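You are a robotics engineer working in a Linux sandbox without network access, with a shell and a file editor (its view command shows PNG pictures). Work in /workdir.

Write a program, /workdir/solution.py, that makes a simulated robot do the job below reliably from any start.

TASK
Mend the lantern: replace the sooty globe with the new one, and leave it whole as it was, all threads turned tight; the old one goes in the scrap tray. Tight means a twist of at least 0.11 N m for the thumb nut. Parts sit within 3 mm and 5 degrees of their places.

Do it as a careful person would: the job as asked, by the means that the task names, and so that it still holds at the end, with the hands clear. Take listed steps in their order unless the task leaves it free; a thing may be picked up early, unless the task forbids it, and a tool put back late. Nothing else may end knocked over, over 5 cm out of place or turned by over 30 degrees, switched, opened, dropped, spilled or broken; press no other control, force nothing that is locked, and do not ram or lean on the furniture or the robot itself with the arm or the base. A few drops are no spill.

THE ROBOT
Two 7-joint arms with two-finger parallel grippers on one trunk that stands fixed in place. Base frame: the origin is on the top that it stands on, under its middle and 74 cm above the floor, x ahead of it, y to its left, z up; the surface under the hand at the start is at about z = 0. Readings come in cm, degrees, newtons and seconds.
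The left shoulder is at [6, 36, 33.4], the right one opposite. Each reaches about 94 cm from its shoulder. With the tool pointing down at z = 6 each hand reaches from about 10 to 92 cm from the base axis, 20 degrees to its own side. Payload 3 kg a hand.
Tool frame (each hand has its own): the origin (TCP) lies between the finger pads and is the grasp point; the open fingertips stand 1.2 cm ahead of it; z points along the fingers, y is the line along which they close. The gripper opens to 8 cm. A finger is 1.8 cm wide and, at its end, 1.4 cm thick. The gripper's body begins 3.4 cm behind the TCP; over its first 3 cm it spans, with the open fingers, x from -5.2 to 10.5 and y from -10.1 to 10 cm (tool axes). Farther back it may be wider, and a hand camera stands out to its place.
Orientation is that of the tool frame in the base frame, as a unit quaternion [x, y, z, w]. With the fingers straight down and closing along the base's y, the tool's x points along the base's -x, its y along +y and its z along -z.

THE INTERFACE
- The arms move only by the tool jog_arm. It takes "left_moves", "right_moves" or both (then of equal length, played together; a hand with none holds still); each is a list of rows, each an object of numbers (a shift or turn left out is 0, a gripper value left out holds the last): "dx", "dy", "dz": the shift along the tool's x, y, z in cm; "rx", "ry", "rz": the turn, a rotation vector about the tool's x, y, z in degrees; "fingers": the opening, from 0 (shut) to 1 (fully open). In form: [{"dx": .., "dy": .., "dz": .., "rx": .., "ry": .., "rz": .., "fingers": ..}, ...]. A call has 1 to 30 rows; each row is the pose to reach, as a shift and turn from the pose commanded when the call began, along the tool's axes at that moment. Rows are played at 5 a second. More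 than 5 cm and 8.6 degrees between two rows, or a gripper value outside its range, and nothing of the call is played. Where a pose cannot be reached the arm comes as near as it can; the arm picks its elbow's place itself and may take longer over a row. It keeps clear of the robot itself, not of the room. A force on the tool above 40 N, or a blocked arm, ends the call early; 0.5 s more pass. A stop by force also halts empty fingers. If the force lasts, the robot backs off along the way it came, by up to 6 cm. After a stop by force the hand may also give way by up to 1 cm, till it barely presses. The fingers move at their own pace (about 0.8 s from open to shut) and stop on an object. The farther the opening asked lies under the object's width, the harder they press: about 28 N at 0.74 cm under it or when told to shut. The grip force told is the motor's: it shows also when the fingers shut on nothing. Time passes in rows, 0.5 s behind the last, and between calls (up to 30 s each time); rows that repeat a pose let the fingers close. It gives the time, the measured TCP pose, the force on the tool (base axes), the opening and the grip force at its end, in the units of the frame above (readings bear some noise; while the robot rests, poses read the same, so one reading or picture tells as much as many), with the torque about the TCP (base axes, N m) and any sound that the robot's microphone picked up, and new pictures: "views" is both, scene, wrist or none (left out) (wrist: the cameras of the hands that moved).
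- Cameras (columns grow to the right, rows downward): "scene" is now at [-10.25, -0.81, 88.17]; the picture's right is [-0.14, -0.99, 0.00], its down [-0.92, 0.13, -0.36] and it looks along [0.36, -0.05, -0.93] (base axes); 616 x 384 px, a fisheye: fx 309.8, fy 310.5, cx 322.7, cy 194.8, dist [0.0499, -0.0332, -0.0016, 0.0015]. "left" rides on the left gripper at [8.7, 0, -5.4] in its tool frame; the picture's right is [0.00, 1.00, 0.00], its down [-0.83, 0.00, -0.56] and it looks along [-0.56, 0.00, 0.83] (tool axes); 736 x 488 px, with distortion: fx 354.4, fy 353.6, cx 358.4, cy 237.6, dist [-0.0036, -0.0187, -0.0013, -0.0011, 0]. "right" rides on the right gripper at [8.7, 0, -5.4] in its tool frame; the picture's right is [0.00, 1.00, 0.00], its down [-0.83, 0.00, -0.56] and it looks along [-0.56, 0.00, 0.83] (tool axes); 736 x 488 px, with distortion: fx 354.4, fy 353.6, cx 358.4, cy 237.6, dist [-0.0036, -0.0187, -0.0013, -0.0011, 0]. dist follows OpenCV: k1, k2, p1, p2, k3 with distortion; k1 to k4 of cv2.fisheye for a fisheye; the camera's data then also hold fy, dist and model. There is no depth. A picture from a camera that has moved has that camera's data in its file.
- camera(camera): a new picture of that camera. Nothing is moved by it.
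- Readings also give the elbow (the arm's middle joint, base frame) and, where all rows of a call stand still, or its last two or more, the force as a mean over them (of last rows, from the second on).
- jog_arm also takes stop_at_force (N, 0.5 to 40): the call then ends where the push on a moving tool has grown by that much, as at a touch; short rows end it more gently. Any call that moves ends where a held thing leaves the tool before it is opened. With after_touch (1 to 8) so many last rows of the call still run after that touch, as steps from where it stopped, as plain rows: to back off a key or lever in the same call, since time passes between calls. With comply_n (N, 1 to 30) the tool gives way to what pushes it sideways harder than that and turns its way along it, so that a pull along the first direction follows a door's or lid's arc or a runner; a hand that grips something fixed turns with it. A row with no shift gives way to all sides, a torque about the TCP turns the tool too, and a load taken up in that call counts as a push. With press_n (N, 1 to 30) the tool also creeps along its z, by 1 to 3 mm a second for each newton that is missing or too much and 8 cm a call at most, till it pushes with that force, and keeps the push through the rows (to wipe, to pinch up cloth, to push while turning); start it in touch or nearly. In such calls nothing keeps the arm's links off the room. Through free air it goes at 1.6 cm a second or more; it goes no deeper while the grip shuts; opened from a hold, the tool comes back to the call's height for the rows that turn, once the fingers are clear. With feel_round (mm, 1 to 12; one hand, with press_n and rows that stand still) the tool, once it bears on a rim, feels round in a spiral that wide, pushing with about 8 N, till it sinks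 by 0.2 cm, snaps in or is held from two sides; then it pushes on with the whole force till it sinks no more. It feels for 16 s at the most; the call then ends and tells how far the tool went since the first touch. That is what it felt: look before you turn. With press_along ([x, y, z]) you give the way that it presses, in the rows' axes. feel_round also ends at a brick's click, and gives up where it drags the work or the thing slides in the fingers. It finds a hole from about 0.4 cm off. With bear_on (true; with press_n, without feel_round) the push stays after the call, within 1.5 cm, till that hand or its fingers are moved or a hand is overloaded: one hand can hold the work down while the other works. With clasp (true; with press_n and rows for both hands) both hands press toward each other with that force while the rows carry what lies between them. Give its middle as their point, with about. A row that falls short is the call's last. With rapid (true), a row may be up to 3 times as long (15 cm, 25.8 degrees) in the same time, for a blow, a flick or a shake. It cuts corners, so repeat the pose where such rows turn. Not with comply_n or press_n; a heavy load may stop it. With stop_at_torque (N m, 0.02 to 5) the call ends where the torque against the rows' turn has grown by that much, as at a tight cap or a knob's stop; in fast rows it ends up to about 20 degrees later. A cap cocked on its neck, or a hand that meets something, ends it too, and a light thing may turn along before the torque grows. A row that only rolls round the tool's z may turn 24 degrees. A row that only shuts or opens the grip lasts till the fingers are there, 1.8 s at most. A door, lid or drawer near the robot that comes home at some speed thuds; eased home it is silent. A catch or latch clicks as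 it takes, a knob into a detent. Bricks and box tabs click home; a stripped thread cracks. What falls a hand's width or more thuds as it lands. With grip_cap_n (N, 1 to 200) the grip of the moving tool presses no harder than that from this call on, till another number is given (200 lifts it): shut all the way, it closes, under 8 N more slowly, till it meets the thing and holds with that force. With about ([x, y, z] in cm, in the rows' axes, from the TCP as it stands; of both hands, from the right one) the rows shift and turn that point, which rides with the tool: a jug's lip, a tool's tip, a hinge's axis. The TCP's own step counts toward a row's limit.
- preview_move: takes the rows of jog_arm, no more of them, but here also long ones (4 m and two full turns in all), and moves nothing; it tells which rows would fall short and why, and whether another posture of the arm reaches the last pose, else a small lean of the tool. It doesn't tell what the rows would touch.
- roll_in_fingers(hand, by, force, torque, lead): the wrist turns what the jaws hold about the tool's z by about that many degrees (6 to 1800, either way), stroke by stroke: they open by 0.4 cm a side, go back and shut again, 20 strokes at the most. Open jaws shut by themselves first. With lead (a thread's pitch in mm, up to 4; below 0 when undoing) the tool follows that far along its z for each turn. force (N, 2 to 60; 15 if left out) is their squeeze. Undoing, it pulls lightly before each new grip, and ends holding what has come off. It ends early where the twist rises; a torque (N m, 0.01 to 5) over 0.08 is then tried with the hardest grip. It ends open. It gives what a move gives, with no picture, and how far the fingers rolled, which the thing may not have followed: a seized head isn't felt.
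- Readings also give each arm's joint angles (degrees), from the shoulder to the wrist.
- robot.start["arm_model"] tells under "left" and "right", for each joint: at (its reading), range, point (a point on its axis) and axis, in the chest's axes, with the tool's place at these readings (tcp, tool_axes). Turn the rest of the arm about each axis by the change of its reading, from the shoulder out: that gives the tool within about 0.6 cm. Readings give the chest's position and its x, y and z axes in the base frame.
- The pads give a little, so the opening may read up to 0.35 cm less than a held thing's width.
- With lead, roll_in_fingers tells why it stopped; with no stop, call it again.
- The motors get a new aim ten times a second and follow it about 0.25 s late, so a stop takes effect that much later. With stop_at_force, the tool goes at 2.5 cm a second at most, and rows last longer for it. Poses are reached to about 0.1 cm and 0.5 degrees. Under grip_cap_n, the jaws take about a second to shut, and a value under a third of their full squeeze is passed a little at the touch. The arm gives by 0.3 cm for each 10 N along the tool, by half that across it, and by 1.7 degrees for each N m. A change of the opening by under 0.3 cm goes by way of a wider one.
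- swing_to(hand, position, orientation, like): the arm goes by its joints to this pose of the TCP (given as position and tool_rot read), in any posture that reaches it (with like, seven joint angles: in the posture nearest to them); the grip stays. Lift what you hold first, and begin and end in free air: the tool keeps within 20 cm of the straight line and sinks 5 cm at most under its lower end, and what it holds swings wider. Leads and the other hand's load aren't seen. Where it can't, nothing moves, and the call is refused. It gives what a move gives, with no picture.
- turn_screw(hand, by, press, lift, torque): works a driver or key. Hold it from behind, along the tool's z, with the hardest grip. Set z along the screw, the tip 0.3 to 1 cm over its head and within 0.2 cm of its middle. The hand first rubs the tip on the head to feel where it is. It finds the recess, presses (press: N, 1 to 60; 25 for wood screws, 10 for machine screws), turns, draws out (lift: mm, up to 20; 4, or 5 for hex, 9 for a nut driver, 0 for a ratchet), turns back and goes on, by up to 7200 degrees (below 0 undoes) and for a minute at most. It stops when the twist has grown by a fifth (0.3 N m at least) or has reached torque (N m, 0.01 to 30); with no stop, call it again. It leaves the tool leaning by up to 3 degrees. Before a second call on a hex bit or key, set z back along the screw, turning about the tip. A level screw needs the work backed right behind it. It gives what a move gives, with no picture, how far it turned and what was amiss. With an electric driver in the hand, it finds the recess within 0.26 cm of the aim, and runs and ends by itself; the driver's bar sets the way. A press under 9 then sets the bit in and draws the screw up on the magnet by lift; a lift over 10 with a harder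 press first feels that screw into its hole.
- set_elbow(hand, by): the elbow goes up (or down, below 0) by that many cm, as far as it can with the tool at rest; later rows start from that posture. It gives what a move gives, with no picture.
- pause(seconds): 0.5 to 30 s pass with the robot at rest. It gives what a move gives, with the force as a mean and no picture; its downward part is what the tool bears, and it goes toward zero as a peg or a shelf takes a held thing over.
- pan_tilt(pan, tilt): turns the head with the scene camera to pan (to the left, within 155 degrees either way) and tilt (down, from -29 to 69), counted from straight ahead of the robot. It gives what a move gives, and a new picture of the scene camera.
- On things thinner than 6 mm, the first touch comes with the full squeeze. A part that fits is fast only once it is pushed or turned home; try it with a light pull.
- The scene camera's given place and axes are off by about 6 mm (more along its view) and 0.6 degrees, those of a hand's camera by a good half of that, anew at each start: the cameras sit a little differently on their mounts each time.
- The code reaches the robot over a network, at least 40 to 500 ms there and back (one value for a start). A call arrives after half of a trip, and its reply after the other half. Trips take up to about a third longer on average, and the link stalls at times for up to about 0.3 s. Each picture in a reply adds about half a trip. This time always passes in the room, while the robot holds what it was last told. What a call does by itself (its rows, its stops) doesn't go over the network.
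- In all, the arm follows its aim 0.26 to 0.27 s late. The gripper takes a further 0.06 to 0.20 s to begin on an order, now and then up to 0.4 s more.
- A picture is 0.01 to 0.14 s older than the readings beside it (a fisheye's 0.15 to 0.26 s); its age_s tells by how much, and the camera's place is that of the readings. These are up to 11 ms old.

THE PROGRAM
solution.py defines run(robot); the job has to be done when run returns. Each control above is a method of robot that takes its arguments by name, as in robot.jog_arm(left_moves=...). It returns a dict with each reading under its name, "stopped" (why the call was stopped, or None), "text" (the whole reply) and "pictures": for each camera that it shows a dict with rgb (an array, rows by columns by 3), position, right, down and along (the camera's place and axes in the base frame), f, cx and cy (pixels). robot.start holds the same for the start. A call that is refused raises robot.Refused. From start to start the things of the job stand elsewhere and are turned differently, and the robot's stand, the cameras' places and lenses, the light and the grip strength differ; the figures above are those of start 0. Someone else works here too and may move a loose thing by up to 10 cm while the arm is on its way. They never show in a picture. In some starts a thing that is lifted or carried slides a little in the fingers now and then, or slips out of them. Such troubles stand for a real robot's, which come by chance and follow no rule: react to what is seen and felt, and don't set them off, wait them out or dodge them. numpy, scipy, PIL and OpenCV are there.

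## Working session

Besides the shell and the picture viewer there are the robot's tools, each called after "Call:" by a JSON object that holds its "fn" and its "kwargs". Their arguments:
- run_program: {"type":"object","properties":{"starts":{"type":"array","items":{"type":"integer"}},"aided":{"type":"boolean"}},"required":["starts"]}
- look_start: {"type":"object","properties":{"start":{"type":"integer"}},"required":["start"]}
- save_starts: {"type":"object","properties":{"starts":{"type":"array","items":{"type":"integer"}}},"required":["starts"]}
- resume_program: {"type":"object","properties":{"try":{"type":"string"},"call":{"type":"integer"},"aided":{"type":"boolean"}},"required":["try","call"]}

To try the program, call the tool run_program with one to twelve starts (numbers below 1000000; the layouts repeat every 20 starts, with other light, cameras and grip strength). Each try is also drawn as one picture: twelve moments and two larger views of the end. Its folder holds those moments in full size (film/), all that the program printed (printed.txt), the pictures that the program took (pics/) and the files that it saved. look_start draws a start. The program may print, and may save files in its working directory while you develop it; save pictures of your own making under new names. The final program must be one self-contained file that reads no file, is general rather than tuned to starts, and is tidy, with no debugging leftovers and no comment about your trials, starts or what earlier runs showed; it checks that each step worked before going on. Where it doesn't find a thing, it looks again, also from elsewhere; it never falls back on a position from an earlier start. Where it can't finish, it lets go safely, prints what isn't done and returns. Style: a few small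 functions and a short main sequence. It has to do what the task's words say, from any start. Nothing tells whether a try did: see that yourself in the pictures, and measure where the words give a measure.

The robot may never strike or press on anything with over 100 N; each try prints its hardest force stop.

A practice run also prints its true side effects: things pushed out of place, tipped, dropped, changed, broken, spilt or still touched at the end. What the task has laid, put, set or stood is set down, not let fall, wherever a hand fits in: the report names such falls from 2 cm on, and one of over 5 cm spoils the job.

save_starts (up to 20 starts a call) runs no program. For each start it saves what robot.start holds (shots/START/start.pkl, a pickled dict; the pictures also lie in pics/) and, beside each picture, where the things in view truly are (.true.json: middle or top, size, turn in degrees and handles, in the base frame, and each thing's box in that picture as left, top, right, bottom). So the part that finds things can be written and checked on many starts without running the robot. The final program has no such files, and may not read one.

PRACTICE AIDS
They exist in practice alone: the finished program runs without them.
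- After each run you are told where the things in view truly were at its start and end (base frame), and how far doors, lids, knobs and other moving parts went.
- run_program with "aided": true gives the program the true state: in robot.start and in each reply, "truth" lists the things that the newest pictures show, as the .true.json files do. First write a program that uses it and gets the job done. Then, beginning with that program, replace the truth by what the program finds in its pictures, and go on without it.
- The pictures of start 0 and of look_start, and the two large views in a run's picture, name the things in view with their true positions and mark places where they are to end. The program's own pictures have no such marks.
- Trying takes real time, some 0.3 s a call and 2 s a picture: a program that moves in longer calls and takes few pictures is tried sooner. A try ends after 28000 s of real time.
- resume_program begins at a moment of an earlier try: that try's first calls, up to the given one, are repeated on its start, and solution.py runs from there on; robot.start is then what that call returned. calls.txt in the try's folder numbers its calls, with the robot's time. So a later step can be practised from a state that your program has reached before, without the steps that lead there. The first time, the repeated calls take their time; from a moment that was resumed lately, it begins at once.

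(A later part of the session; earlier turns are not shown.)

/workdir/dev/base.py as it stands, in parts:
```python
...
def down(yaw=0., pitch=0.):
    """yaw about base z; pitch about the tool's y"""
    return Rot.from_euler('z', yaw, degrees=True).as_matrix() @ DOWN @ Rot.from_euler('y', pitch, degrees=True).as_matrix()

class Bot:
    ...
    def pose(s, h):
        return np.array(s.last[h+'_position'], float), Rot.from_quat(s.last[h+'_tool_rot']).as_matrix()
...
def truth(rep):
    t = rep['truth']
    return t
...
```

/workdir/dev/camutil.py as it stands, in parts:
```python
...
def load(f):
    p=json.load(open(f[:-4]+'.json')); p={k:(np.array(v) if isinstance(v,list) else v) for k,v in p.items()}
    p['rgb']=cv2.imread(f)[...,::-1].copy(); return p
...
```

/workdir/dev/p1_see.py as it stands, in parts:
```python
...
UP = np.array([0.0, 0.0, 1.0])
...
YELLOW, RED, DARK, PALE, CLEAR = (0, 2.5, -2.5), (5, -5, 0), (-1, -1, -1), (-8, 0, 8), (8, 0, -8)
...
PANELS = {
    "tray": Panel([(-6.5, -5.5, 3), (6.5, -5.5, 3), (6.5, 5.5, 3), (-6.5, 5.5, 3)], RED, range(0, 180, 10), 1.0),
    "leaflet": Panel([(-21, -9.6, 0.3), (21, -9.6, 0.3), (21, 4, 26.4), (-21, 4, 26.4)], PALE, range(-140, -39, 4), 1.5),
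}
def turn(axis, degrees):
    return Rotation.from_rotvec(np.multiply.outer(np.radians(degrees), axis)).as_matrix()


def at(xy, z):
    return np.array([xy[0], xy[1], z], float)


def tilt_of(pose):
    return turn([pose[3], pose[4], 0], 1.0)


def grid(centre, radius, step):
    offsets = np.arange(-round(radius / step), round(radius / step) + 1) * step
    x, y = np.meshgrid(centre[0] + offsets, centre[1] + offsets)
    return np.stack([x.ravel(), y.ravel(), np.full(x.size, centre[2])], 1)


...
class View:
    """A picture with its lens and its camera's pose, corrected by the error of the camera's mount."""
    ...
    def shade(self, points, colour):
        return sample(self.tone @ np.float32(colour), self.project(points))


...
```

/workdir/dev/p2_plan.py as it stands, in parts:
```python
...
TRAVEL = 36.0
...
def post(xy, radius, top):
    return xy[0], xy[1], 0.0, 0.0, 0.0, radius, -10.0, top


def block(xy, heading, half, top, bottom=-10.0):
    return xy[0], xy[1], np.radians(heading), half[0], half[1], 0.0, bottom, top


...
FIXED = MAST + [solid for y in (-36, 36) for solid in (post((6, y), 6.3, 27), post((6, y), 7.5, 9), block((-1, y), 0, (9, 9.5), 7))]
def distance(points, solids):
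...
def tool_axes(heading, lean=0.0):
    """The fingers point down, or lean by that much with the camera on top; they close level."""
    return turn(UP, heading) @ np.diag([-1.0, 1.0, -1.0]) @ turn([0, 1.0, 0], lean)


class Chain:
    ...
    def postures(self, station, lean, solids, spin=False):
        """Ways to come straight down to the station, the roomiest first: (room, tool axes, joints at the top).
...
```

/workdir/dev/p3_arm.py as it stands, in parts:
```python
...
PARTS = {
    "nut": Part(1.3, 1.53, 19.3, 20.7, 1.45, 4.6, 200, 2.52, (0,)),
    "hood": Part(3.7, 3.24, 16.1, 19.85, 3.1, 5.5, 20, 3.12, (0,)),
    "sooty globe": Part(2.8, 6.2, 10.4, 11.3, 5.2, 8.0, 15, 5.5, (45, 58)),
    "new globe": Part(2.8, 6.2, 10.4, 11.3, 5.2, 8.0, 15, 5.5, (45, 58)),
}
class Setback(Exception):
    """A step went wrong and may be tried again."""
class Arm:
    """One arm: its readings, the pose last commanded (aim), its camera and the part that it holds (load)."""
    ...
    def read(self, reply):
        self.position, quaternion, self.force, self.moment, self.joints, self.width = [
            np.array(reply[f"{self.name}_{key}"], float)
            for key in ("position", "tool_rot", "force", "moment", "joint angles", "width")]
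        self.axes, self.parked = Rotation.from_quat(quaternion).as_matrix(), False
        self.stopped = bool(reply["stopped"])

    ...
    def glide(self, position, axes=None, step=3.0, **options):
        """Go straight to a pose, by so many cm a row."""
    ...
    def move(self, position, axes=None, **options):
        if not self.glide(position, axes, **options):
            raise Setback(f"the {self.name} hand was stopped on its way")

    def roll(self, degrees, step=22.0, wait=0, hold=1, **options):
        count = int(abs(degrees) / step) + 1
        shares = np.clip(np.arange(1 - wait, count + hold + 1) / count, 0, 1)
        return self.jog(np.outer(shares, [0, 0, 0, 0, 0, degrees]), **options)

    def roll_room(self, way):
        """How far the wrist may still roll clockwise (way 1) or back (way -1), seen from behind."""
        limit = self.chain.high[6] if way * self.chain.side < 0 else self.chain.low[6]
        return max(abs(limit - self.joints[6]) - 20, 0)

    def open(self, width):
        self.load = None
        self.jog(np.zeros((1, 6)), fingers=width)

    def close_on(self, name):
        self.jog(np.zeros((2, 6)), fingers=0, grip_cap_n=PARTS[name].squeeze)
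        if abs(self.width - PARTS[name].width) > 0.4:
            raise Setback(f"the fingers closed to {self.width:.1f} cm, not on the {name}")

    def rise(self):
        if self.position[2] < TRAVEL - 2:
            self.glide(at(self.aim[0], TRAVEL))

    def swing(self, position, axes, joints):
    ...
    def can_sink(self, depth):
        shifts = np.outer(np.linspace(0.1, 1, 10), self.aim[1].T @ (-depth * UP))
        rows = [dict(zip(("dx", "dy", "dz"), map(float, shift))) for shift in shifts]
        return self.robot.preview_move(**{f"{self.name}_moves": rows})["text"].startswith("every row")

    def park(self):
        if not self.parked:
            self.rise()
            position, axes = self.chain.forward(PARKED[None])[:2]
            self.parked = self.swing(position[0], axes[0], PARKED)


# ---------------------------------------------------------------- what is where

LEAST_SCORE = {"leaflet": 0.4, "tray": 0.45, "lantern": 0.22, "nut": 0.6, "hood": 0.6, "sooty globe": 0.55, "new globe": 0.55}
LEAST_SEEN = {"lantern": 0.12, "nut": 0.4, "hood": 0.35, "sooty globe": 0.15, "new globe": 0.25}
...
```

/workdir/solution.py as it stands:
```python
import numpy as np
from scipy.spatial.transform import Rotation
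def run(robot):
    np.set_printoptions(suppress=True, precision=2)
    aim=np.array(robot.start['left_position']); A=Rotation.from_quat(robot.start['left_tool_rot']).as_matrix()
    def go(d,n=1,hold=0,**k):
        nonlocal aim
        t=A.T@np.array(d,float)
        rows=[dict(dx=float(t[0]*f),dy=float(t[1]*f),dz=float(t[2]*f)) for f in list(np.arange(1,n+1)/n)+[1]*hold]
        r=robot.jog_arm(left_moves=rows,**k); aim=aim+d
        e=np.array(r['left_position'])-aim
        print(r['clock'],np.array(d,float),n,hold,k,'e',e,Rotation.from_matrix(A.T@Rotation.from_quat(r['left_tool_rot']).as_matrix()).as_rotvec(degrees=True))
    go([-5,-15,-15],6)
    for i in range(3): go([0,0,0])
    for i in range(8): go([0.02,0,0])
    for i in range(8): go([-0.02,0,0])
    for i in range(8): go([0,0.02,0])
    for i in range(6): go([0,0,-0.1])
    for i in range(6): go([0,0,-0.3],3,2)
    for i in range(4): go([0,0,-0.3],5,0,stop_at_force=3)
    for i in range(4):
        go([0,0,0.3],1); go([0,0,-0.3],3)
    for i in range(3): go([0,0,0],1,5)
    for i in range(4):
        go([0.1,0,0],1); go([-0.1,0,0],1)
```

```bash
cd /workdir; python3 - <<'E'
s=open('dev/p3_arm.py').read()
s=s[:s.index('\n\n# ---------------------------------------------------------------- what is where')]
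open('dev/p3_arm.py','w').write(s)
E
cat > dev/p4_bench.py <<'E'


# ---------------------------------------------------------------- what is where

LEAST_SCORE = {"leaflet": 0.4, "tray": 0.45, "lantern": 0.22, "nut": 0.55, "hood": 0.5, "sooty globe": 0.5, "new globe": 0.5}
LEAST_SEEN = {"lantern": 0.1, "nut": 0.4, "hood": 0.3, "sooty globe": 0.15, "new globe": 0.2}
STANDING, SEATED, HELD = np.array([(1, 1, 0, 0, 0), (0.5, 0.5, 0.3, 0, 0), (0.3, 0.3, 0.3, 4, 4)], float)
TRAY_FLOOR = 0.4


def upright(place):
    return np.r_[place, 0.0, 0.0]


class Bench:
    """The places (middles of the feet) of the things as last seen. A thing that is held or lost has none."""

    def __init__(self, robot):
        self.robot, self.arms = robot, [Arm(robot, "left"), Arm(robot, "right")]
        self.place, self.heading, self.overview = {}, {}, None

    def mounted(self):
        return [name for name in PARTS if name in self.place and self.place[name][2] > 5]

    def in_tray(self, place):
        inner = block(self.place["tray"], self.heading["tray"], (4.2, 3.2), 3) if "tray" in self.place else None
        return bool(inner) and distance(place, [inner]) == 0

    def note(self, name, place):
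        self.place[name] = place
        if name == "lantern":
            self.place.update({part: at(place, self.place[part][2]) for part in self.mounted()})

    def solids_of(self, name):
        place = self.place.get(name)
        if place is None:
            return []
        if name == "lantern":
            return [post(place, 5.5, 7.5), post(place, 3.4, 11.5), post(place, 1, 20.8)]
        if name == "tray":
            return [block(place, self.heading[name], (6.5, 5.5), 3)]
        if name == "leaflet":
            back = turn(UP, self.heading[name])[:, 1]
            return [block(place + back * k / 4, self.heading[name], (21, 9.7 - k / 4), 9 + k) for k in (0, 9, 18)]
        return [post(place, PARTS[name].radius, place[2] + PARTS[name].height)]

    def solids(self, target=None):
        """What a hand must keep clear of on its way to the target; of the lantern as a target, the canister."""
        if target == "lantern" or target in self.mounted():
            others = set(self.place) - {"lantern", *self.mounted()}
            return self.solids_of("lantern")[:1] + [solid for name in others for solid in self.solids_of(name)]
        return [solid for name in self.place if name != target for solid in self.solids_of(name)]

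    def hidden(self, view, name, points):
        """Whether something else stands between the camera and each point."""
        screens = {"leaflet": [], "lantern": ["leaflet"]}.get(name, ["leaflet", "lantern", *self.mounted()])
        solids = FIXED + [solid for screen in screens for solid in self.solids_of(screen)]
        shares = np.minimum(np.arange(0, 26, 2.0)[:, None] / (view.eye[2] - points[:, None, 2:]), 1)
        return distance(points[:, None] + (view.eye - points)[:, None] * shares, solids).min(1) <= 0

    def candidates(self, view, name, step):
        """Places to look at: round the thing's last place or, if it has none, all over the table."""
        seats = np.zeros((0, 3))
        if name in PARTS and "lantern" in self.place:
            seats = grid(at(self.place["lantern"], PARTS[name].seat), 1.8, 0.3)
        if name in self.mounted():
            return seats
        places = grid(at(self.place[name], 0), 14, step) if name in self.place else grid((40, 0, 0), 45, step)
        places = places[~self.hidden(view, name, places + UP * (PARTS[name].height if name in PARTS else 3))]
        return places if name in self.place else np.vstack([places, seats])

    def sight(self, view, name):
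        """Look for a thing in a view and note its place; tells whether it shows."""
        step = PANELS[name].step if name in PANELS else 0.35 if name == "nut" else 0.6
        places = self.candidates(view, name, step)
        if len(places) == 0:
            return False
        scores, headings = scan_panel(view, name, places) if name in PANELS else (scan_round(view, name, places, step), None)
        best = scores.argmax()
        place = places[best]
        if scores[best] < LEAST_SCORE[name]:
            return False
        if name in PANELS:
            self.heading[name] = headings[best]
        elif view.picture["model"] != "fisheye":
            place = at(place, TRAY_FLOOR) if name in PARTS and self.in_tray(place) else place
            (pose,), (seen,) = fit([view], [(name, upright(place), SEATED if place[2] > 5 else STANDING)], (16, 8, 4, 2.5))
            if seen < LEAST_SEEN[name]:
                return False
            place = pose[:3]
        self.note(name, place)
        return True

    def observe(self, arm, name):
        """Make sure with a hand's camera that a thing is about where it was, and note its exact place."""
        view = arm.view()
        for thing in ["lantern"] * (name in self.mounted()) + [name]:
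            if not self.sight(view, thing):
                del self.place[thing]
                raise Setback(f"the {thing} isn't where it was")
        return view

    def is_bare_table(self, spot):
        """Whether the overview shows the table's own colour all round the spot."""
        table = np.nanmedian(self.overview.shade(grid((30, 5, 0), 20, 2), PALE))
        return (np.abs(self.overview.shade(grid(spot, 5, 2.5), PALE) - table) < 1.3).all()
E
cat > dev/p5_job.py <<'E'


# ---------------------------------------------------------------- getting there

def lookouts(bench):
    """Views of the table, from ever other places."""
    for arm in bench.arms:
        if arm.mount.any() and not arm.parked:
            arm.rise()
            yield arm.view()
        arm.park()
    for pan, tilt in ((0, 66), (25, 62), (-25, 62)):
        bench.robot.pan_tilt(pan=pan, tilt=tilt)
        view = View(bench.robot.camera(camera="scene")["pictures"]["scene"])
        bench.overview = bench.overview or view
        yield view
    for arm in bench.arms:
        for x, y in ((42, 14), (26, 0), (46, 34), (26, -16)):
            room, axes, joints = arm.chain.postures(at((x, y * arm.chain.side), TRAVEL), 35, bench.solids())[0]
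            if room > 0 and arm.swing(at((x, y * arm.chain.side), TRAVEL), axes, joints):
                yield arm.view()
        arm.park()


def find(bench, *names):
    """Find those of the things whose places aren't known."""
    names = ("leaflet", "lantern", "tray") + names
    views = lookouts(bench)
    while missing := [name for name in names if name not in bench.place]:
        view = next(views, None)
        if view is None:
            raise LookupError(f"the {missing[0]} can't be found")
        for name in dict.fromkeys(names):
            if name == "leaflet" and view.picture["model"] != "fisheye" and name in bench.place:
                continue
            bench.sight(view, name)


def choose_arm(bench, part, stations, spin=False):
    """The arm and lean with the most room at all the stations, each (thing, place of the TCP)."""
    options = []
    for arm in bench.arms:
        for lean in part.leans:
            rooms = [arm.chain.postures(place, lean, bench.solids(thing), spin)[0][0] for thing, place in stations]
            merit = min(rooms) + 0.5 * (not arm.parked) - (lean - part.leans[0]) / 30 - 20 * (rooms[0] < -0.5)
            options.append((merit, arm, lean))
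    _, arm, lean = max(options, key=lambda option: option[0])
    for other in bench.arms:
        if other is not arm:
            other.park()
    return arm, lean


def go_over(bench, arm, thing, station, lean, spin=False):
    """Swing to the height of travel over the station, in a posture that reaches straight down to it."""
    arm.rise()
    for room, axes, joints in arm.chain.postures(station, lean, bench.solids(thing), spin):
        if room > -0.5 and arm.swing(at(station, TRAVEL), axes, joints) and arm.can_sink(TRAVEL - station[2]):
            return
    raise Setback(f"the {arm.name} arm finds no way down to the {thing or 'table'}")


def approach(bench, arm, thing, depth, stop, lean, spin=False):
    """Come down over a thing to the height stop, looking on the way and following it if it was moved."""
    for _ in range(3):
        planned = at(bench.place[thing], depth)
        go_over(bench, arm, thing, planned, lean, spin)
        for height in np.linspace(TRAVEL, stop, 2 + (stop < 16)):
            arm.move(at(bench.place[thing], height))
            bench.observe(arm, thing)
            if np.linalg.norm(at(bench.place[thing], depth) - planned) > 3:
                break
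        else:
            return
    raise Setback(f"the {thing} doesn't stay in its place")


def calibrate(bench, arm, lean, spin):
    """Find how the hand's camera sits on its mount, from views of the lantern at several heights and headings."""
    go_over(bench, arm, "lantern", at(bench.place["lantern"], 20), lean, spin)
    views, axes = [bench.observe(arm, "lantern")], arm.aim[1]
    for heading, height in ((-35, 27), (35, 27), (0, 24)):
        arm.glide(at(bench.place["lantern"], height), turn(UP, heading) @ axes)
        views.append(arm.view())
    names = ["lantern"] + bench.mounted()
    things = [(name, upright(bench.place[name]), SEATED if name == "nut" else STANDING)
              for name in names if name in ("lantern", "hood", "nut") or "hood" not in names]
    poses, seen = fit(views, things, (24, 16, 8, 4, 2.5), np.repeat([0.4, 0.4], 3))
    if any(share < LEAST_SEEN[thing[0]] for thing, share in zip(things, seen)):
        raise Setback("the views of the lantern don't agree")
    arm.mount = views[0].mount
    bench.note("lantern", poses[0, :3])


def free_spot(bench, arm, part):
    """A place on the bare table, well away from everything, that the arm reaches with ease."""
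    spots = grid((38, 5, 0), 33, 3)
    spots = spots[np.abs(spots[:, 0] - 38) <= 18]
    merit = np.minimum(distance(spots + UP, bench.solids() + FIXED), 12)
    merit -= 0.1 * np.linalg.norm(spots - bench.place["lantern"], axis=1)
    merit -= 0.15 * np.abs(np.linalg.norm(spots[:, :2] - arm.chain.points[0, :2], axis=1) - 50)
    for spot in filter(bench.is_bare_table, spots[np.argsort(-merit)[:60]]):
        if arm.chain.postures(spot + UP * part.grip, arm.lean, bench.solids())[0][0] > 2.5:
            return spot
    raise Setback("there is no free place on the table")


# ---------------------------------------------------------------- handling the parts

def reach_for(bench, name, goal=None):
    """Bring the open fingers of the best arm round a part that is to go to the goal."""
    part = PARTS[name]
    spin = name == "nut" and name in bench.mounted()
    stations = [(name, bench.place[name] + UP * part.grip)]
    if goal:
        stations.append((goal, at(bench.place[goal], part.grip + (part.seat if goal == "lantern" else TRAY_FLOOR))))
    arm, arm.lean = choose_arm(bench, part, stations, spin)
    arm.open(8)
    if not arm.mount.any():
        calibrate(bench, arm, arm.lean, spin)
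    depth = bench.place[name][2] + part.grip
    approach(bench, arm, name, depth, depth + 4.5, arm.lean, spin)
    if part.opening < 8:
        arm.open(part.opening)
    arm.move(bench.place[name] + UP * (part.grip + 3))
    arm.move(bench.place[name] + UP * part.grip, step=0.4, stop_at_force=4)
    return arm


def lift(bench, arm, name):
    """Draw the gripped part straight up till it is free of the lantern or the table."""
    clear = 21.2 - bench.place[name][2] if name in bench.mounted() else 1.0
    arm.load, place = name, bench.place.pop(name)
    if not arm.glide(arm.aim[0] + UP * clear, step=0.4, stop_at_force=2.5):
        arm.glide(place + UP * PARTS[name].grip, step=0.2, stop_at_force=4)
        arm.load, bench.place[name] = None, place
        raise Setback(f"the {name} doesn't come free")


def pose_in_hand(arm):
    """Look at the held part; gives the tool axes that set it upright and its foot's offset from the TCP then."""
    name, view = arm.load, arm.view()
    slides = grid((0, 0, 0), 1.2, 0.15) @ np.array([np.cross(arm.axes[:, 1], UP), UP, arm.axes[:, 1]])
    places = arm.position - UP * PARTS[name].grip + slides
    guess = upright(places[scan_round(view, name, places, 0.25).argmax()])
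    (pose,), (seen,) = fit([view], [(name, guess, HELD)], (16, 8, 4, 2.5))
    if seen < LEAST_SEEN[name]:
        raise Setback(f"the {name} doesn't show upright between the fingers")
    level = tilt_of(pose).T
    return level @ arm.axes, level @ (pose[:3] - arm.position)


def let_go(bench, arm, place):
    name = arm.load
    arm.open(PARTS[name].opening)
    bench.place[name] = place
    arm.move(arm.aim[0] + UP * 5, step=1.5)
    bench.observe(arm, name)


def set_down(bench, arm, spot):
    """Lower the held part till it touches down on the spot, and let go."""
    part = PARTS[arm.load]
    arm.move(spot + UP * (part.grip + 4))
    axes, offset = pose_in_hand(arm)
    arm.move(spot + UP * 3.2 - offset, axes)
    if arm.glide(spot + UP * 0.5 - offset, step=0.4, stop_at_force=3):
        arm.glide(spot - UP * 0.8 - offset, step=0.1, stop_at_force=2.5)
    if not arm.stopped or abs(arm.position[2] + offset[2] - spot[2]) > 0.6:
        raise Setback(f"the {arm.load} doesn't touch down where it should")
    let_go(bench, arm, spot)


def set_aside(bench, arm):
    spot = free_spot(bench, arm, PARTS[arm.load])
    go_over(bench, arm, None, spot + UP * PARTS[arm.load].grip, arm.lean)
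    set_down(bench, arm, spot)


def measure_axis(bench, arm):
    """Fix the lantern's axis from two sides, with the tool pointing down."""
    quarter = 90 if arm.roll_room(1) > arm.roll_room(-1) else -90
    views = [arm.view()]
    arm.roll(quarter)
    views.append(arm.view())
    arm.roll(-quarter)
    (pose,), (seen,) = fit(views, [("lantern", upright(bench.place["lantern"]), STANDING)])
    if seen < LEAST_SEEN["lantern"]:
        raise Setback("the lantern doesn't show clearly")
    bench.note("lantern", pose[:3])


def seat(bench, arm):
    """Lower the held part onto the lantern; where it catches, lift it and try a hair to the side."""
    name, part = arm.load, PARTS[arm.load]
    approach(bench, arm, "lantern", part.seat + part.grip, 22.7 + part.grip, arm.lean)
    if arm.lean == 0:
        measure_axis(bench, arm)
    for attempt in range(24):
        if attempt % 3 == 0:
            axes, offset = pose_in_hand(arm)
        aside = 0.03 * np.sqrt(attempt) * turn(UP, 137.5 * attempt)[:, 0]
        aim = bench.place["lantern"] + aside - offset
        arm.move(aim + UP * (part.catch + 0.3), axes, step=0.4, stop_at_force=4)
        if arm.glide(aim + UP * (part.catch - 0.4), step=0.1, stop_at_force=2):
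            break
    else:
        raise Setback(f"the {name} doesn't go onto the lantern")
    rest = THREAD_START if name == "nut" else part.seat
    aim = bench.place["lantern"] - offset
    if rest < part.catch - 1 and arm.glide(aim + UP * (rest + 0.4), step=0.25, stop_at_force=4) or not arm.stopped:
        arm.glide(aim + UP * (rest - 0.5), step=0.08, stop_at_force=3)
    if abs(arm.position[2] + offset[2] - rest) > 0.3:
        raise Setback(f"the {name} doesn't sink home")
    let_go(bench, arm, at(bench.place["lantern"], rest))


# ---------------------------------------------------------------- the thumb nut

THREAD_START = 19.9
PITCH = 0.1
TIGHT = 0.17


def regrip_nut(bench, arm, way):
    """Wind the open hand back for a stroke that way, centre it on the nut and grip; gives the nut's height."""
    arm.open(4.2)
    arm.roll(-way * arm.roll_room(-way))
    (pose,), (seen,) = fit([arm.view()], [("nut", upright(bench.place["nut"]), SEATED)], (16, 8, 4, 2.5))
    if seen < LEAST_SEEN["nut"]:
        del bench.place["nut"]
        raise Setback("the nut isn't between the fingers")
    bench.note("lantern", at(pose, 0))
    bench.note("nut", pose[:3])
    heading = np.degrees(np.arctan2(-arm.aim[1][1, 0], -arm.aim[1][0, 0]))
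    arm.move(pose[:3] + UP * PARTS["nut"].grip, tool_axes(heading))
    arm.close_on("nut")
    return pose[2]


def unscrew(bench, arm):
    """Turn the nut till it rises no more. Bearing down on it keeps the lantern from turning along."""
    last = -np.inf
    for _ in range(16):
        height = regrip_nut(bench, arm, -1)
        if height > THREAD_START - 0.08 and height - last < 0.04:
            return
        if height < PARTS["nut"].seat + 0.05:
            arm.roll(-40, step=3, wait=4, hold=0, press_n=15)
        arm.roll(-arm.roll_room(-1), wait=2, press_n=10)
        last = height
    raise Setback("the nut doesn't come off its thread")


def screw_tight(bench, arm):
    """Run the nut down, slowly near its seat, till the twist holds."""
    for _ in range(16):
        to_seat = (regrip_nut(bench, arm, 1) - PARTS["nut"].seat) / PITCH * 360
        free_run = min(to_seat - 90, arm.roll_room(1))
        if free_run > 20:
            arm.roll(free_run, wait=2, press_n=10, stop_at_torque=0.12)
        if not arm.stopped and arm.roll_room(1) > 10:
            arm.roll(min(arm.roll_room(1), 140), step=6, wait=3, press_n=15, stop_at_torque=0.1)
        if arm.stopped:
            break
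    for _ in range(8):
        if arm.roll_room(1) < 5:
            regrip_nut(bench, arm, 1)
        arm.roll(4, step=1.5, wait=3, hold=4, press_n=15)
        if arm.moment[2] > TIGHT:
            return
    raise Setback("the nut doesn't get tight")


# ---------------------------------------------------------------- the job

def take_off(bench, name):
    """Take the nut or the hood off the lantern and set it on the table."""
    if name in bench.mounted():
        arm = reach_for(bench, name)
        if name == "nut":
            unscrew(bench, arm)
        else:
            arm.close_on(name)
        lift(bench, arm, name)
        set_aside(bench, arm)


def scrap(bench, name):
    if not bench.in_tray(bench.place[name]):
        arm = reach_for(bench, name, "tray")
        arm.close_on(name)
        lift(bench, arm, name)
        approach(bench, arm, "tray", TRAY_FLOOR + PARTS[name].grip, 17, arm.lean)
        set_down(bench, arm, at(bench.place["tray"], TRAY_FLOOR))
        if not bench.in_tray(bench.place[name]):
            raise Setback(f"the {name} isn't in the tray")


def put_on(bench, name):
    if name not in bench.mounted():
        arm = reach_for(bench, name, "lantern")
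        arm.close_on(name)
        lift(bench, arm, name)
        seat(bench, arm)


def tighten(bench, name):
    put_on(bench, name)
    arm = reach_for(bench, name)
    screw_tight(bench, arm)
    arm.load = name
    let_go(bench, arm, bench.place[name])
    if abs(bench.place[name][2] - PARTS[name].seat) > 0.15:
        raise Setback("the nut has bound short of its seat")


def free_hands(bench):
    """Put down what is held, open the fingers and lift the hands clear."""
    for arm in bench.arms:
        try:
            if arm.load:
                set_aside(bench, arm)
        except Setback as reason:
            print(f"While putting down: {reason}.")
        if not arm.parked and not arm.load:
            arm.open(8)
            arm.rise()


def carry_out(bench, step, name):
    """Do a step; after a setback free the hands, look for what is lost and try again."""
    for _ in range(6):
        try:
            free_hands(bench)
            find(bench, name)
            return step(bench, name)
        except Setback as reason:
            print(f"Setback: {reason}.")
    raise LookupError("it went wrong too often")


STEPS = [
    ("take the thumb nut off", take_off, "nut"),
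    ("take the hood off", take_off, "hood"),
    ("put the sooty globe in the scrap tray", scrap, "sooty globe"),
    ("set the new globe in", put_on, "new globe"),
    ("put the hood back", put_on, "hood"),
    ("screw the thumb nut tight", tighten, "nut"),
]


def run(robot):
    bench, done = Bench(robot), 0
    try:
        find(bench, "new globe")
        bench.place.update({name: at(bench.place["lantern"], PARTS[name].seat) for name in ("sooty globe", "hood", "nut")})
        for _, step, name in STEPS:
            carry_out(bench, step, name)
            done += 1
        print("The lantern is mended.")
    except LookupError as reason:
        print(f"Giving up, as {reason}. Not done: {', '.join(words for words, _, _ in STEPS[done:])}.")
        free_hands(bench)
    for arm in bench.arms:
        arm.park()
E
cat > dev/tail.py <<'E'


# ======== dev logging
import pickle as _pk, sys as _sys, time as _time
np.set_printoptions(suppress=True, precision=2, linewidth=250)
_NAMES = {'lantern': 'gas lantern', 'nut': 'thumb nut', 'tray': 'scrap tray'}
_LOG = dict(views=[], events=[]); _STATE = dict(clock=0, truth={}, calls=0)
class _Robot:
    def __init__(self, r): self._r = r; self.start = r.start; self.Refused = r.Refused
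    def __getattr__(self, k):
        def call(**kw):
            _STATE['calls'] += 1
            try: rep = getattr(self._r, k)(**kw)
            except self.Refused as e:
                print('   refused', k, e); raise
            _STATE['clock'] = rep.get('clock', _STATE['clock'])
            if rep.get('pictures') and k == 'camera':
                T = {}
                for o in rep.get('truth') or []: T.setdefault(o['name'], o)
                _STATE['truth'] = T
                for pic in rep['pictures'].values():
                    pic['id'] = len(_LOG['views']); pic['call'] = _STATE['calls']; pic['truth'] = T; pic['camera'] = kw['camera']
                    q = dict(pic); q['rgb'] = cv2.imencode('.png', pic['rgb'])[1]; _LOG['views'].append(q)
            elif k in ('jog_arm', 'swing_to'):
                n = kw.get('hand') or ('left' if 'left_moves' in kw else 'right')
                f = _sys._getframe(1); names = []
                while f and len(names) < 4:
                    if f.f_code.co_name not in ('jog', 'glide', 'move', '<module>', 'carry_out', 'run', '_run'): names.append(f.f_code.co_name)
                    f = f.f_back
                x = [l for l in rep['text'].split('\n') if not l.startswith(('left_', 'right_', 'chest', 'head pan', 'clock')) and 'joints allow' not in l]
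                g = lambda key: np.array(rep[f'{n}_{key}'])
                print(f"{_STATE['calls']:3d} {rep['clock']:6.1f} {n[0]} {'<'.join(names[:2]):24s} p{g('position')} F{g('force')} Mz{g('moment')[2]} w{g('width')} q7 {g('joint angles')[6]:.0f}", ' | '.join(x)[:160])
            elif k == 'preview_move' and not rep['text'].startswith('every'): print('   preview', rep['text'][:200])
            return rep
        return call
def _true(view, name):
    o = view.picture.get('truth', {}).get(_NAMES.get(name, name))
    if not o: return None
    if 'foot_top_z' not in o: return np.array([*o['top'][:2], 0])
    return np.array([*o['centre'][:2], o['centre'][2] - o['size'][2] / 2])
_fit = fit
def fit(views, things, *a):
    m0 = views[0].mount.copy()
    poses, seen = _fit(views, things, *a)
    _LOG['events'].append(('fit', [v.picture['id'] for v in views], m0, things, a, poses, seen, _sys._getframe(1).f_code.co_name))
    for t, p, s in zip(things, poses, seen):
        tr = _true(views[-1], t[0]); o = views[-1].picture['truth'].get(_NAMES.get(t[0], t[0]), {})
        print(f"        fit {_sys._getframe(1).f_code.co_name} v{[v.picture['id'] for v in views]} {t[0]} {p} seen {s:.2f}", '' if tr is None else f"err {p[:3] - tr} tilt {o.get('tilt')} yaw {o.get('yaw')}")
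    if len(a) > 1: print('        mount', views[0].mount)
    return poses, seen
_sight, _scan_round, _scan_panel = Bench.sight, scan_round, scan_panel
def scan_round(*a):
    s = _scan_round(*a); _STATE['score'] = s.max(); return s
def scan_panel(*a):
    s = _scan_panel(*a); _STATE['score'] = s[0].max(); return s
def _sight2(self, view, name):
    before = ({k: v.copy() for k, v in self.place.items()}, dict(self.heading))
    ok = _sight(self, view, name); tr = _true(view, name)
    _LOG['events'].append(('sight', view.picture['id'], view.mount.copy(), name, before, ok, self.place.get(name), _STATE['score']))
    print(f"      sight v{view.picture['id']} call {view.picture['call']} {name} {ok} score {_STATE['score']:.2f} {self.place.get(name)}", '' if tr is None else f"true {tr}")
    return ok
Bench.sight = _sight2
_choose = choose_arm
def choose_arm(bench, part, stations, spin=False):
    arm, lean = _choose(bench, part, stations, spin)
    print('   choose', arm.name, lean, [(t, round(arm.chain.postures(p, lean, bench.solids(t), spin)[0][0], 1)) for t, p in stations])
    return arm, lean
_run = run
def run(robot):
    t0 = _time.time()
    try: _run(_Robot(robot))
    finally:
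        _pk.dump(_LOG, open('log.pkl', 'wb')); print('END clock', _STATE['clock'], 'calls', _STATE['calls'], 'views', len(_LOG['views']), 'cpu', _time.process_time())
E
cat > dev/build.sh <<'E'
#!/bin/bash
cd /workdir
cat dev/p1_see.py dev/p2_plan.py dev/p3_arm.py dev/p4_bench.py dev/p5_job.py > dev/core.py
if [ "$1" = final ]; then cp dev/core.py solution.py; else cat dev/core.py dev/tail.py > solution.py; fi
python3 -c "import ast;ast.parse(open('solution.py').read())"; wc -l dev/core.py
E
chmod +x dev/build.sh; dev/build.sh
cat > dev/t_sight9.py <<'E'
import sys; sys.path.insert(0,'dev')
import core
from core import *
import pickle,time
np.set_printoptions(suppress=True, precision=2, linewidth=200)
S=pickle.load(open('runs/009_start0/shots.pkl','rb'))
M=np.array([0.561,-0.188,0.579,-0.26,-0.3,-0.185])
N={'gas lantern':'lantern','thumb nut':'nut','scrap tray':'tray'}
def view(s,m=M):
    p=dict(s['pic']); p['rgb']=cv2.imdecode(p['rgb'],1); return View(p,m)
class R: start=pickle.load(open('shots/0/start.pkl','rb'))
st={}
_f,_r,_p=core.fit,core.scan_round,core.scan_panel
def f(*a): o=_f(*a); st['seen']=o[1]; return o
def r(*a): o=_r(*a); st['score']=o.max(); return o
def p(*a): o=_p(*a); st['score']=o[0].max(); return o
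core.fit,core.scan_round,core.scan_panel=f,r,p
b=Bench(R); truth={}
for i,s in enumerate(S[:56]):
    for o in s['truth']:
        n=N.get(o['name'],o['name']); truth[n]=np.array([*o['centre'][:2],max(0,o['centre'][2]-o['size'][2]/2)]) if 'centre' in o else np.array([*o['top'][:2],0]); b.heading[n]=o['yaw']
    v=view(s, M if i else np.zeros(6)); line=f"{i} {s['tag']:22s}"
    held=[n for n in PARTS if abs(s['width']-PARTS[n].width)<0.05 and n.split()[-1] in s['tag'] and (n in s['tag']) and 'around' not in s['tag']]
    for n in truth:
        if n in held:
            class A: load=n; position=s['position']; axes=s['axes']; view=lambda: v
            try:
                ax,off=pose_in_hand(A); line+=f" | HELD {n} {st['score']:.2f} {st['seen']} e{s['position']+off-truth[n]} tilt {Rotation.from_matrix(ax@s['axes'].T).as_rotvec(degrees=True)}"
            except Setback as e: line+=f" | HELD FAIL {st}"
        elif i==0 or np.linalg.norm(truth[n][:2]-s['position'][:2])<2:
            b.place={k:x.copy() for k,x in truth.items() if k not in held}; st.clear()
            ok=b.sight(v,n); line+=f" | {n} {'' if ok else 'NO '}{st.get('score',0):.2f} {st.get('seen','')} e{b.place[n]-truth[n]}"
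    print(line)
E
time python3 dev/t_sight9.py
```

```text
885 dev/core.py
0 survey                 | lantern 0.47  e[ 3.    0.6  -0.05] | new globe 0.80  e[1.2 0.6 0. ] | hood 0.89  e[0.9 0.3 0. ] | nut 0.60  e[ 1.2   0.3  -0.05] | sooty globe 0.57  e[1.5 0.6 0. ] | tray 1.00  e[1. 0. 0.]
1 calib top              | lantern 0.57 [0.23] e[ 0.    0.02 -0.05] | hood 0.76 [0.59] e[-0.01 -0.   -0.  ] | nut 1.00 [0.62] e[-0.03 -0.15 -0.37] | sooty globe 0.58 [0.18] e[-1.19 -0.66 -1.59]
2 calib 0                | lantern 0.57 [0.27] e[ 0.01  0.01 -0.05] | hood 0.67 [0.51] e[0.   0.03 0.01] | nut 0.91 [0.66] e[0.   0.05 0.01] | sooty globe 0.76 [0.18] e[-0.69  0.39  0.3 ]
3 calib roll             | lantern 0.57 [0.26] e[ 0.03  0.01 -0.05] | hood 0.85 [0.66] e[0.   0.01 0.  ] | nut 1.00 [0.84] e[ 0.01  0.01 -0.04] | sooty globe 0.67 [0.24] e[-0.91  0.49  1.57]
4 calib roll             | lantern 0.57 [0.27] e[ 0.    0.02 -0.05] | hood 0.86 [0.68] e[0.02 0.   0.01] | nut 0.96 [0.86] e[ 0.03 -0.01 -0.01] | sooty globe 0.76 [0.22] e[-0.19  1.16 -0.87]
5 nut on                 | lantern 0.57 [0.27] e[ 0.01  0.02 -0.05] | hood NO 0.66 [0.18] e[0. 0. 0.] | nut 0.93 [0.86] e[ 0.    0.03 -0.02] | sooty globe 0.85 [0.24] e[-0.15  1.19  1.4 ]
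6 stroke                 | lantern 0.58 [0.29] e[ 0.01  0.02 -0.05] | hood 0.82 [0.5] e[0.   0.01 0.02] | nut 0.90 [0.92] e[ 0.    0.01 -0.02] | sooty globe 0.81 [0.19] e[ 0.75 -0.97  0.98]
7 stroke                 | lantern 0.57 [0.29] e[-0.02  0.02 -0.05] | hood 0.78 [0.48] e[0.01 0.05 0.  ] | nut 0.86 [0.89] e[-0.02  0.01  0.02] | sooty globe 0.73 [0.19] e[ 0.8  -1.58  1.69]
8 stroke                 | lantern 0.57 [0.28] e[-0.   -0.02 -0.05] | hood 0.80 [0.49] e[-0.03  0.02  0.01] | nut 0.89 [0.97] e[-0.01 -0.04  0.  ] | sooty globe 0.80 [0.39] e[ 1.03 -1.83  1.86]
9 stroke                 | lantern 0.57 [0.28] e[-0.05  0.05 -0.05] | hood 0.79 [0.49] e[-0.06  0.01  0.01] | nut 0.88 [0.98] e[-0.05  0.04 -0.02] | sooty globe 0.74 [0.35] e[ 1.   -1.83  1.85]
10 stroke                 | lantern 0.57 [0.29] e[-0.04  0.05 -0.05] | hood 0.77 [0.5] e[-0.03  0.    0.02] | nut 0.89 [0.94] e[-0.04  0.03  0.06] | sooty globe 0.74 [0.4] e[ 1.1  -1.77  1.89]
11 stroke                 | lantern 0.58 [0.29] e[-0.05  0.02 -0.05] | hood 0.78 [0.5] e[-0.05 -0.02  0.  ] | nut 0.88 [0.88] e[-0.05  0.02  0.01] | sooty globe 0.76 [0.39] e[ 1.08 -1.72  1.91]
12 stroke                 | lantern 0.57 [0.29] e[-0.03  0.02 -0.05] | hood 0.77 [0.49] e[-0.04  0.08 -0.  ] | nut 0.87 [0.92] e[-0.03  0.02 -0.02] | sooty globe 0.76 [0.38] e[ 1.11 -1.69  1.94]
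13 stroke                 | lantern 0.58 [0.29] e[-0.06  0.01 -0.05] | hood 0.75 [0.5] e[-0.06  0.06  0.01] | nut 0.84 [0.89] e[-0.06 -0.   -0.03] | sooty globe 0.74 [0.36] e[ 1.09 -1.73  1.95]
14 stroke                 | lantern 0.57 [0.27] e[-0.04  0.08 -0.05] | hood 0.80 [0.49] e[-0.04  0.05  0.  ] | nut 0.90 [0.92] e[-0.04  0.06  0.04] | sooty globe 0.78 [0.43] e[ 1.13 -1.7   2.06]
15 stroke                 | lantern 0.57 [0.28] e[-0.05  0.07 -0.05] | hood 0.78 [0.52] e[-0.03  0.03  0.01] | nut 0.89 [0.84] e[-0.02  0.08  0.04] | sooty globe 0.78 [0.38] e[ 1.14 -1.67  2.04]
16 stroke                 | lantern 0.57 [0.28] e[-0.04  0.04 -0.05] | hood 0.77 [0.51] e[-0.05 -0.   -0.01] | nut 0.88 [0.89] e[-0.05  0.04  0.03] | sooty globe 0.78 [0.4] e[ 1.12 -1.67  2.03]
17 stroke                 | lantern 0.58 [0.28] e[-0.03  0.02 -0.05] | hood 0.79 [0.52] e[ 0.01 -0.02  0.03] | nut 0.88 [0.91] e[-0.01  0.04  0.05] | sooty globe 0.76 [0.36] e[ 1.18 -1.71  2.07]
18 thumb nut lifted       | lantern 0.56 [0.27] e[-0.01  0.02 -0.05] | hood 0.91 [0.74] e[-0.   -0.01  0.02] | HELD nut 0.90 [0.89] e[-0.04  0.06  0.03] tilt [ 0.15 -0.02 -0.  ] | sooty globe 0.72 [0.47] e[-1.72 -1.09  3.  ]
19 thumb nut held         | HELD nut 0.95 [0.84] e[-0.06 -0.01 -0.02] tilt [0.01 0.39 0.  ]
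20 thumb nut set          | nut 1.00 [0.98] e[-0.02  0.06 -0.05]
21 hood above 12          | lantern 0.59 [0.26] e[-0.05  0.03 -0.05] | hood 0.72 [0.57] e[-0.03  0.01  0.01] | sooty globe 0.55 [0.26] e[0.29 1.85 4.  ]
22 hood above 4.5         | lantern 0.57 [0.26] e[-0.03  0.02 -0.05] | hood NO 0.75 [0.24] e[0. 0. 0.] | sooty globe 0.66 [0.19] e[-0.77  0.31 -0.01]
23 hood around            | lantern 0.59 [0.28] e[-0.04  0.03 -0.05] | hood 0.87 [0.64] e[-0.01  0.03 -0.01] | sooty globe 0.81 [0.15] e[-0.73  0.46 -0.13]
24 hood lifted            | lantern 0.57 [0.28] e[ 0.01  0.02 -0.05] | HELD hood 0.79 [0.76] e[-0.03  0.01  0.03] tilt [-0.29  0.05 -0.  ] | sooty globe 0.65 [0.15] e[-0.22 -0.87 -1.34]
25 hood held              | HELD hood 0.91 [0.98] e[-0.07  0.03  0.01] tilt [-0.22  0.21  0.  ]
26 hood set               | hood 1.00 [1.] e[0.   0.05 0.  ]
27 sooty globe above 12   | lantern 0.60 [0.65] e[-0.01 -0.   -0.05] | sooty globe 0.99 [0.76] e[-0.04 -0.03 -0.11]
28 sooty globe above 4.5  | lantern 0.50 [0.51] e[-0.01  0.01 -0.05] | sooty globe 0.99 [0.74] e[-0.03 -0.03 -0.09]
29 sooty globe around     | lantern 0.45 [0.45] e[ 0.02 -0.01 -0.05] | sooty globe 0.57 [0.36] e[ 0.14 -0.09 -0.41]
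30 sooty globe lifted     | lantern 0.64 [0.64] e[-0.01 -0.   -0.05] | HELD sooty globe 0.62 [0.35] e[ 0.06  0.03 -0.25] tilt [-1.52  6.92  0.  ]
31 tray high              | sooty globe NO 0.45  e[0. 0. 0.] | tray NO 0.41  e[0. 0. 0.]
32 sooty globe held       | HELD sooty globe 0.52 [0.19] e[-0.08 -0.05 -0.03] tilt [17.31 -0.9   0.  ] | tray 0.62  e[0. 0. 0.]
33 sooty globe set        | sooty globe 0.83 [0.22] e[0.15 0.03 0.  ] | tray 0.75  e[0. 0. 0.]
34 new globe above 12     | new globe 0.96 [0.86] e[0.02 0.06 0.  ]
35 new globe above 4.5    | new globe 0.98 [0.81] e[0.04 0.05 0.  ]
36 new globe around       | new globe 0.52 [0.46] e[0.03 0.03 0.  ]
37 new globe lifted       | HELD new globe 0.50 [0.49] e[ 0.03  0.04 -0.06] tilt [-0.36 -0.15 -0.  ]
38 new globe over high    | lantern 0.78 [0.82] e[-0.01 -0.03 -0.05] | HELD new globe 0.53 [0.54] e[-0.1   0.02 -0.02] tilt [ 0.13 -0.15  0.  ]
39 new globe over         | lantern 0.65 [0.6] e[-0.    0.01 -0.05] | HELD new globe 0.52 [0.53] e[-0.05  0.05  0.03] tilt [ 0.15 -0.15  0.  ]
40 new globe near         | lantern 0.42 [0.43] e[ 0.01  0.   -0.05] | HELD new globe 0.53 [0.27] e[-0.07 -0.03 -0.04] tilt [1.41 0.35 0.  ]
41 new globe seated       | lantern 0.46 [0.45] e[ 0.01  0.01 -0.05] | HELD new globe 0.55 [0.28] e[-0.03 -0.01  0.04] tilt [-6.42 -0.97 -0.  ]
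42 globe in               | lantern 0.52 [0.51] e[-0.   -0.   -0.05] | new globe 1.00 [0.62] e[-0.01 -0.04  0.01]
43 hood above 12          | hood 1.00 [1.] e[-0.01  0.05  0.  ]
44 hood above 4.5         | hood 1.00 [1.] e[-0.01  0.05  0.  ]
45 hood around            | hood 0.98 [0.99] e[-0.    0.06  0.  ]
46 hood lifted            | HELD hood 0.91 [0.97] e[-0.03  0.    0.01] tilt [-0.33 -0.04  0.  ]
47 hood over high         | lantern 0.58 [0.28] e[-0.    0.02 -0.05] | new globe 0.99 [0.26] e[0.14 0.62 0.84] | HELD hood 0.70 [0.75] e[-0.03  0.02 -0.06] tilt [-0.25  0.27 -0.  ]
48 hood over              | lantern 0.56 [0.28] e[ 0.   -0.01 -0.05] | new globe 0.70 [0.3] e[ 0.39  1.32 -2.36] | HELD hood 0.75 [0.76] e[-0.04  0.02 -0.03] tilt [-0.32  0.25  0.  ]
49 hood seated            | lantern 0.57 [0.28] e[ 0.01  0.03 -0.05] | new globe NO 0.60 [0.1] e[0. 0. 0.] | HELD hood 0.77 [0.76] e[-0.07  0.04  0.05] tilt [-0.96  0.5  -0.  ]
50 hood on                | lantern 0.56 [0.27] e[ 0.01  0.   -0.05] | new globe 0.71 [0.3] e[0.52 0.73 1.73] | hood 0.77 [0.53] e[-0.01 -0.02  0.01]
51 thumb nut above 12     | nut 0.99 [0.97] e[ 0.01  0.06 -0.05]
52 thumb nut above 4.5    | nut 1.00 [0.98] e[-0.    0.03 -0.05]
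53 thumb nut around       | nut 0.91 [0.97] e[-0.01  0.06 -0.05]
54 thumb nut lifted       | HELD nut 0.95 [0.86] e[-0.07  0.06 -0.05] tilt [0.07 0.21 0.  ]
55 thumb nut over high    | lantern 0.57 [0.27] e[ 0.    0.02 -0.05] | new globe 0.72 [0.29] e[0.47 0.81 1.82] | hood 0.81 [0.51] e[-0.02 -0.01  0.03]
real	0m24.648s
user	0m22.446s
sys	0m1.843s
```

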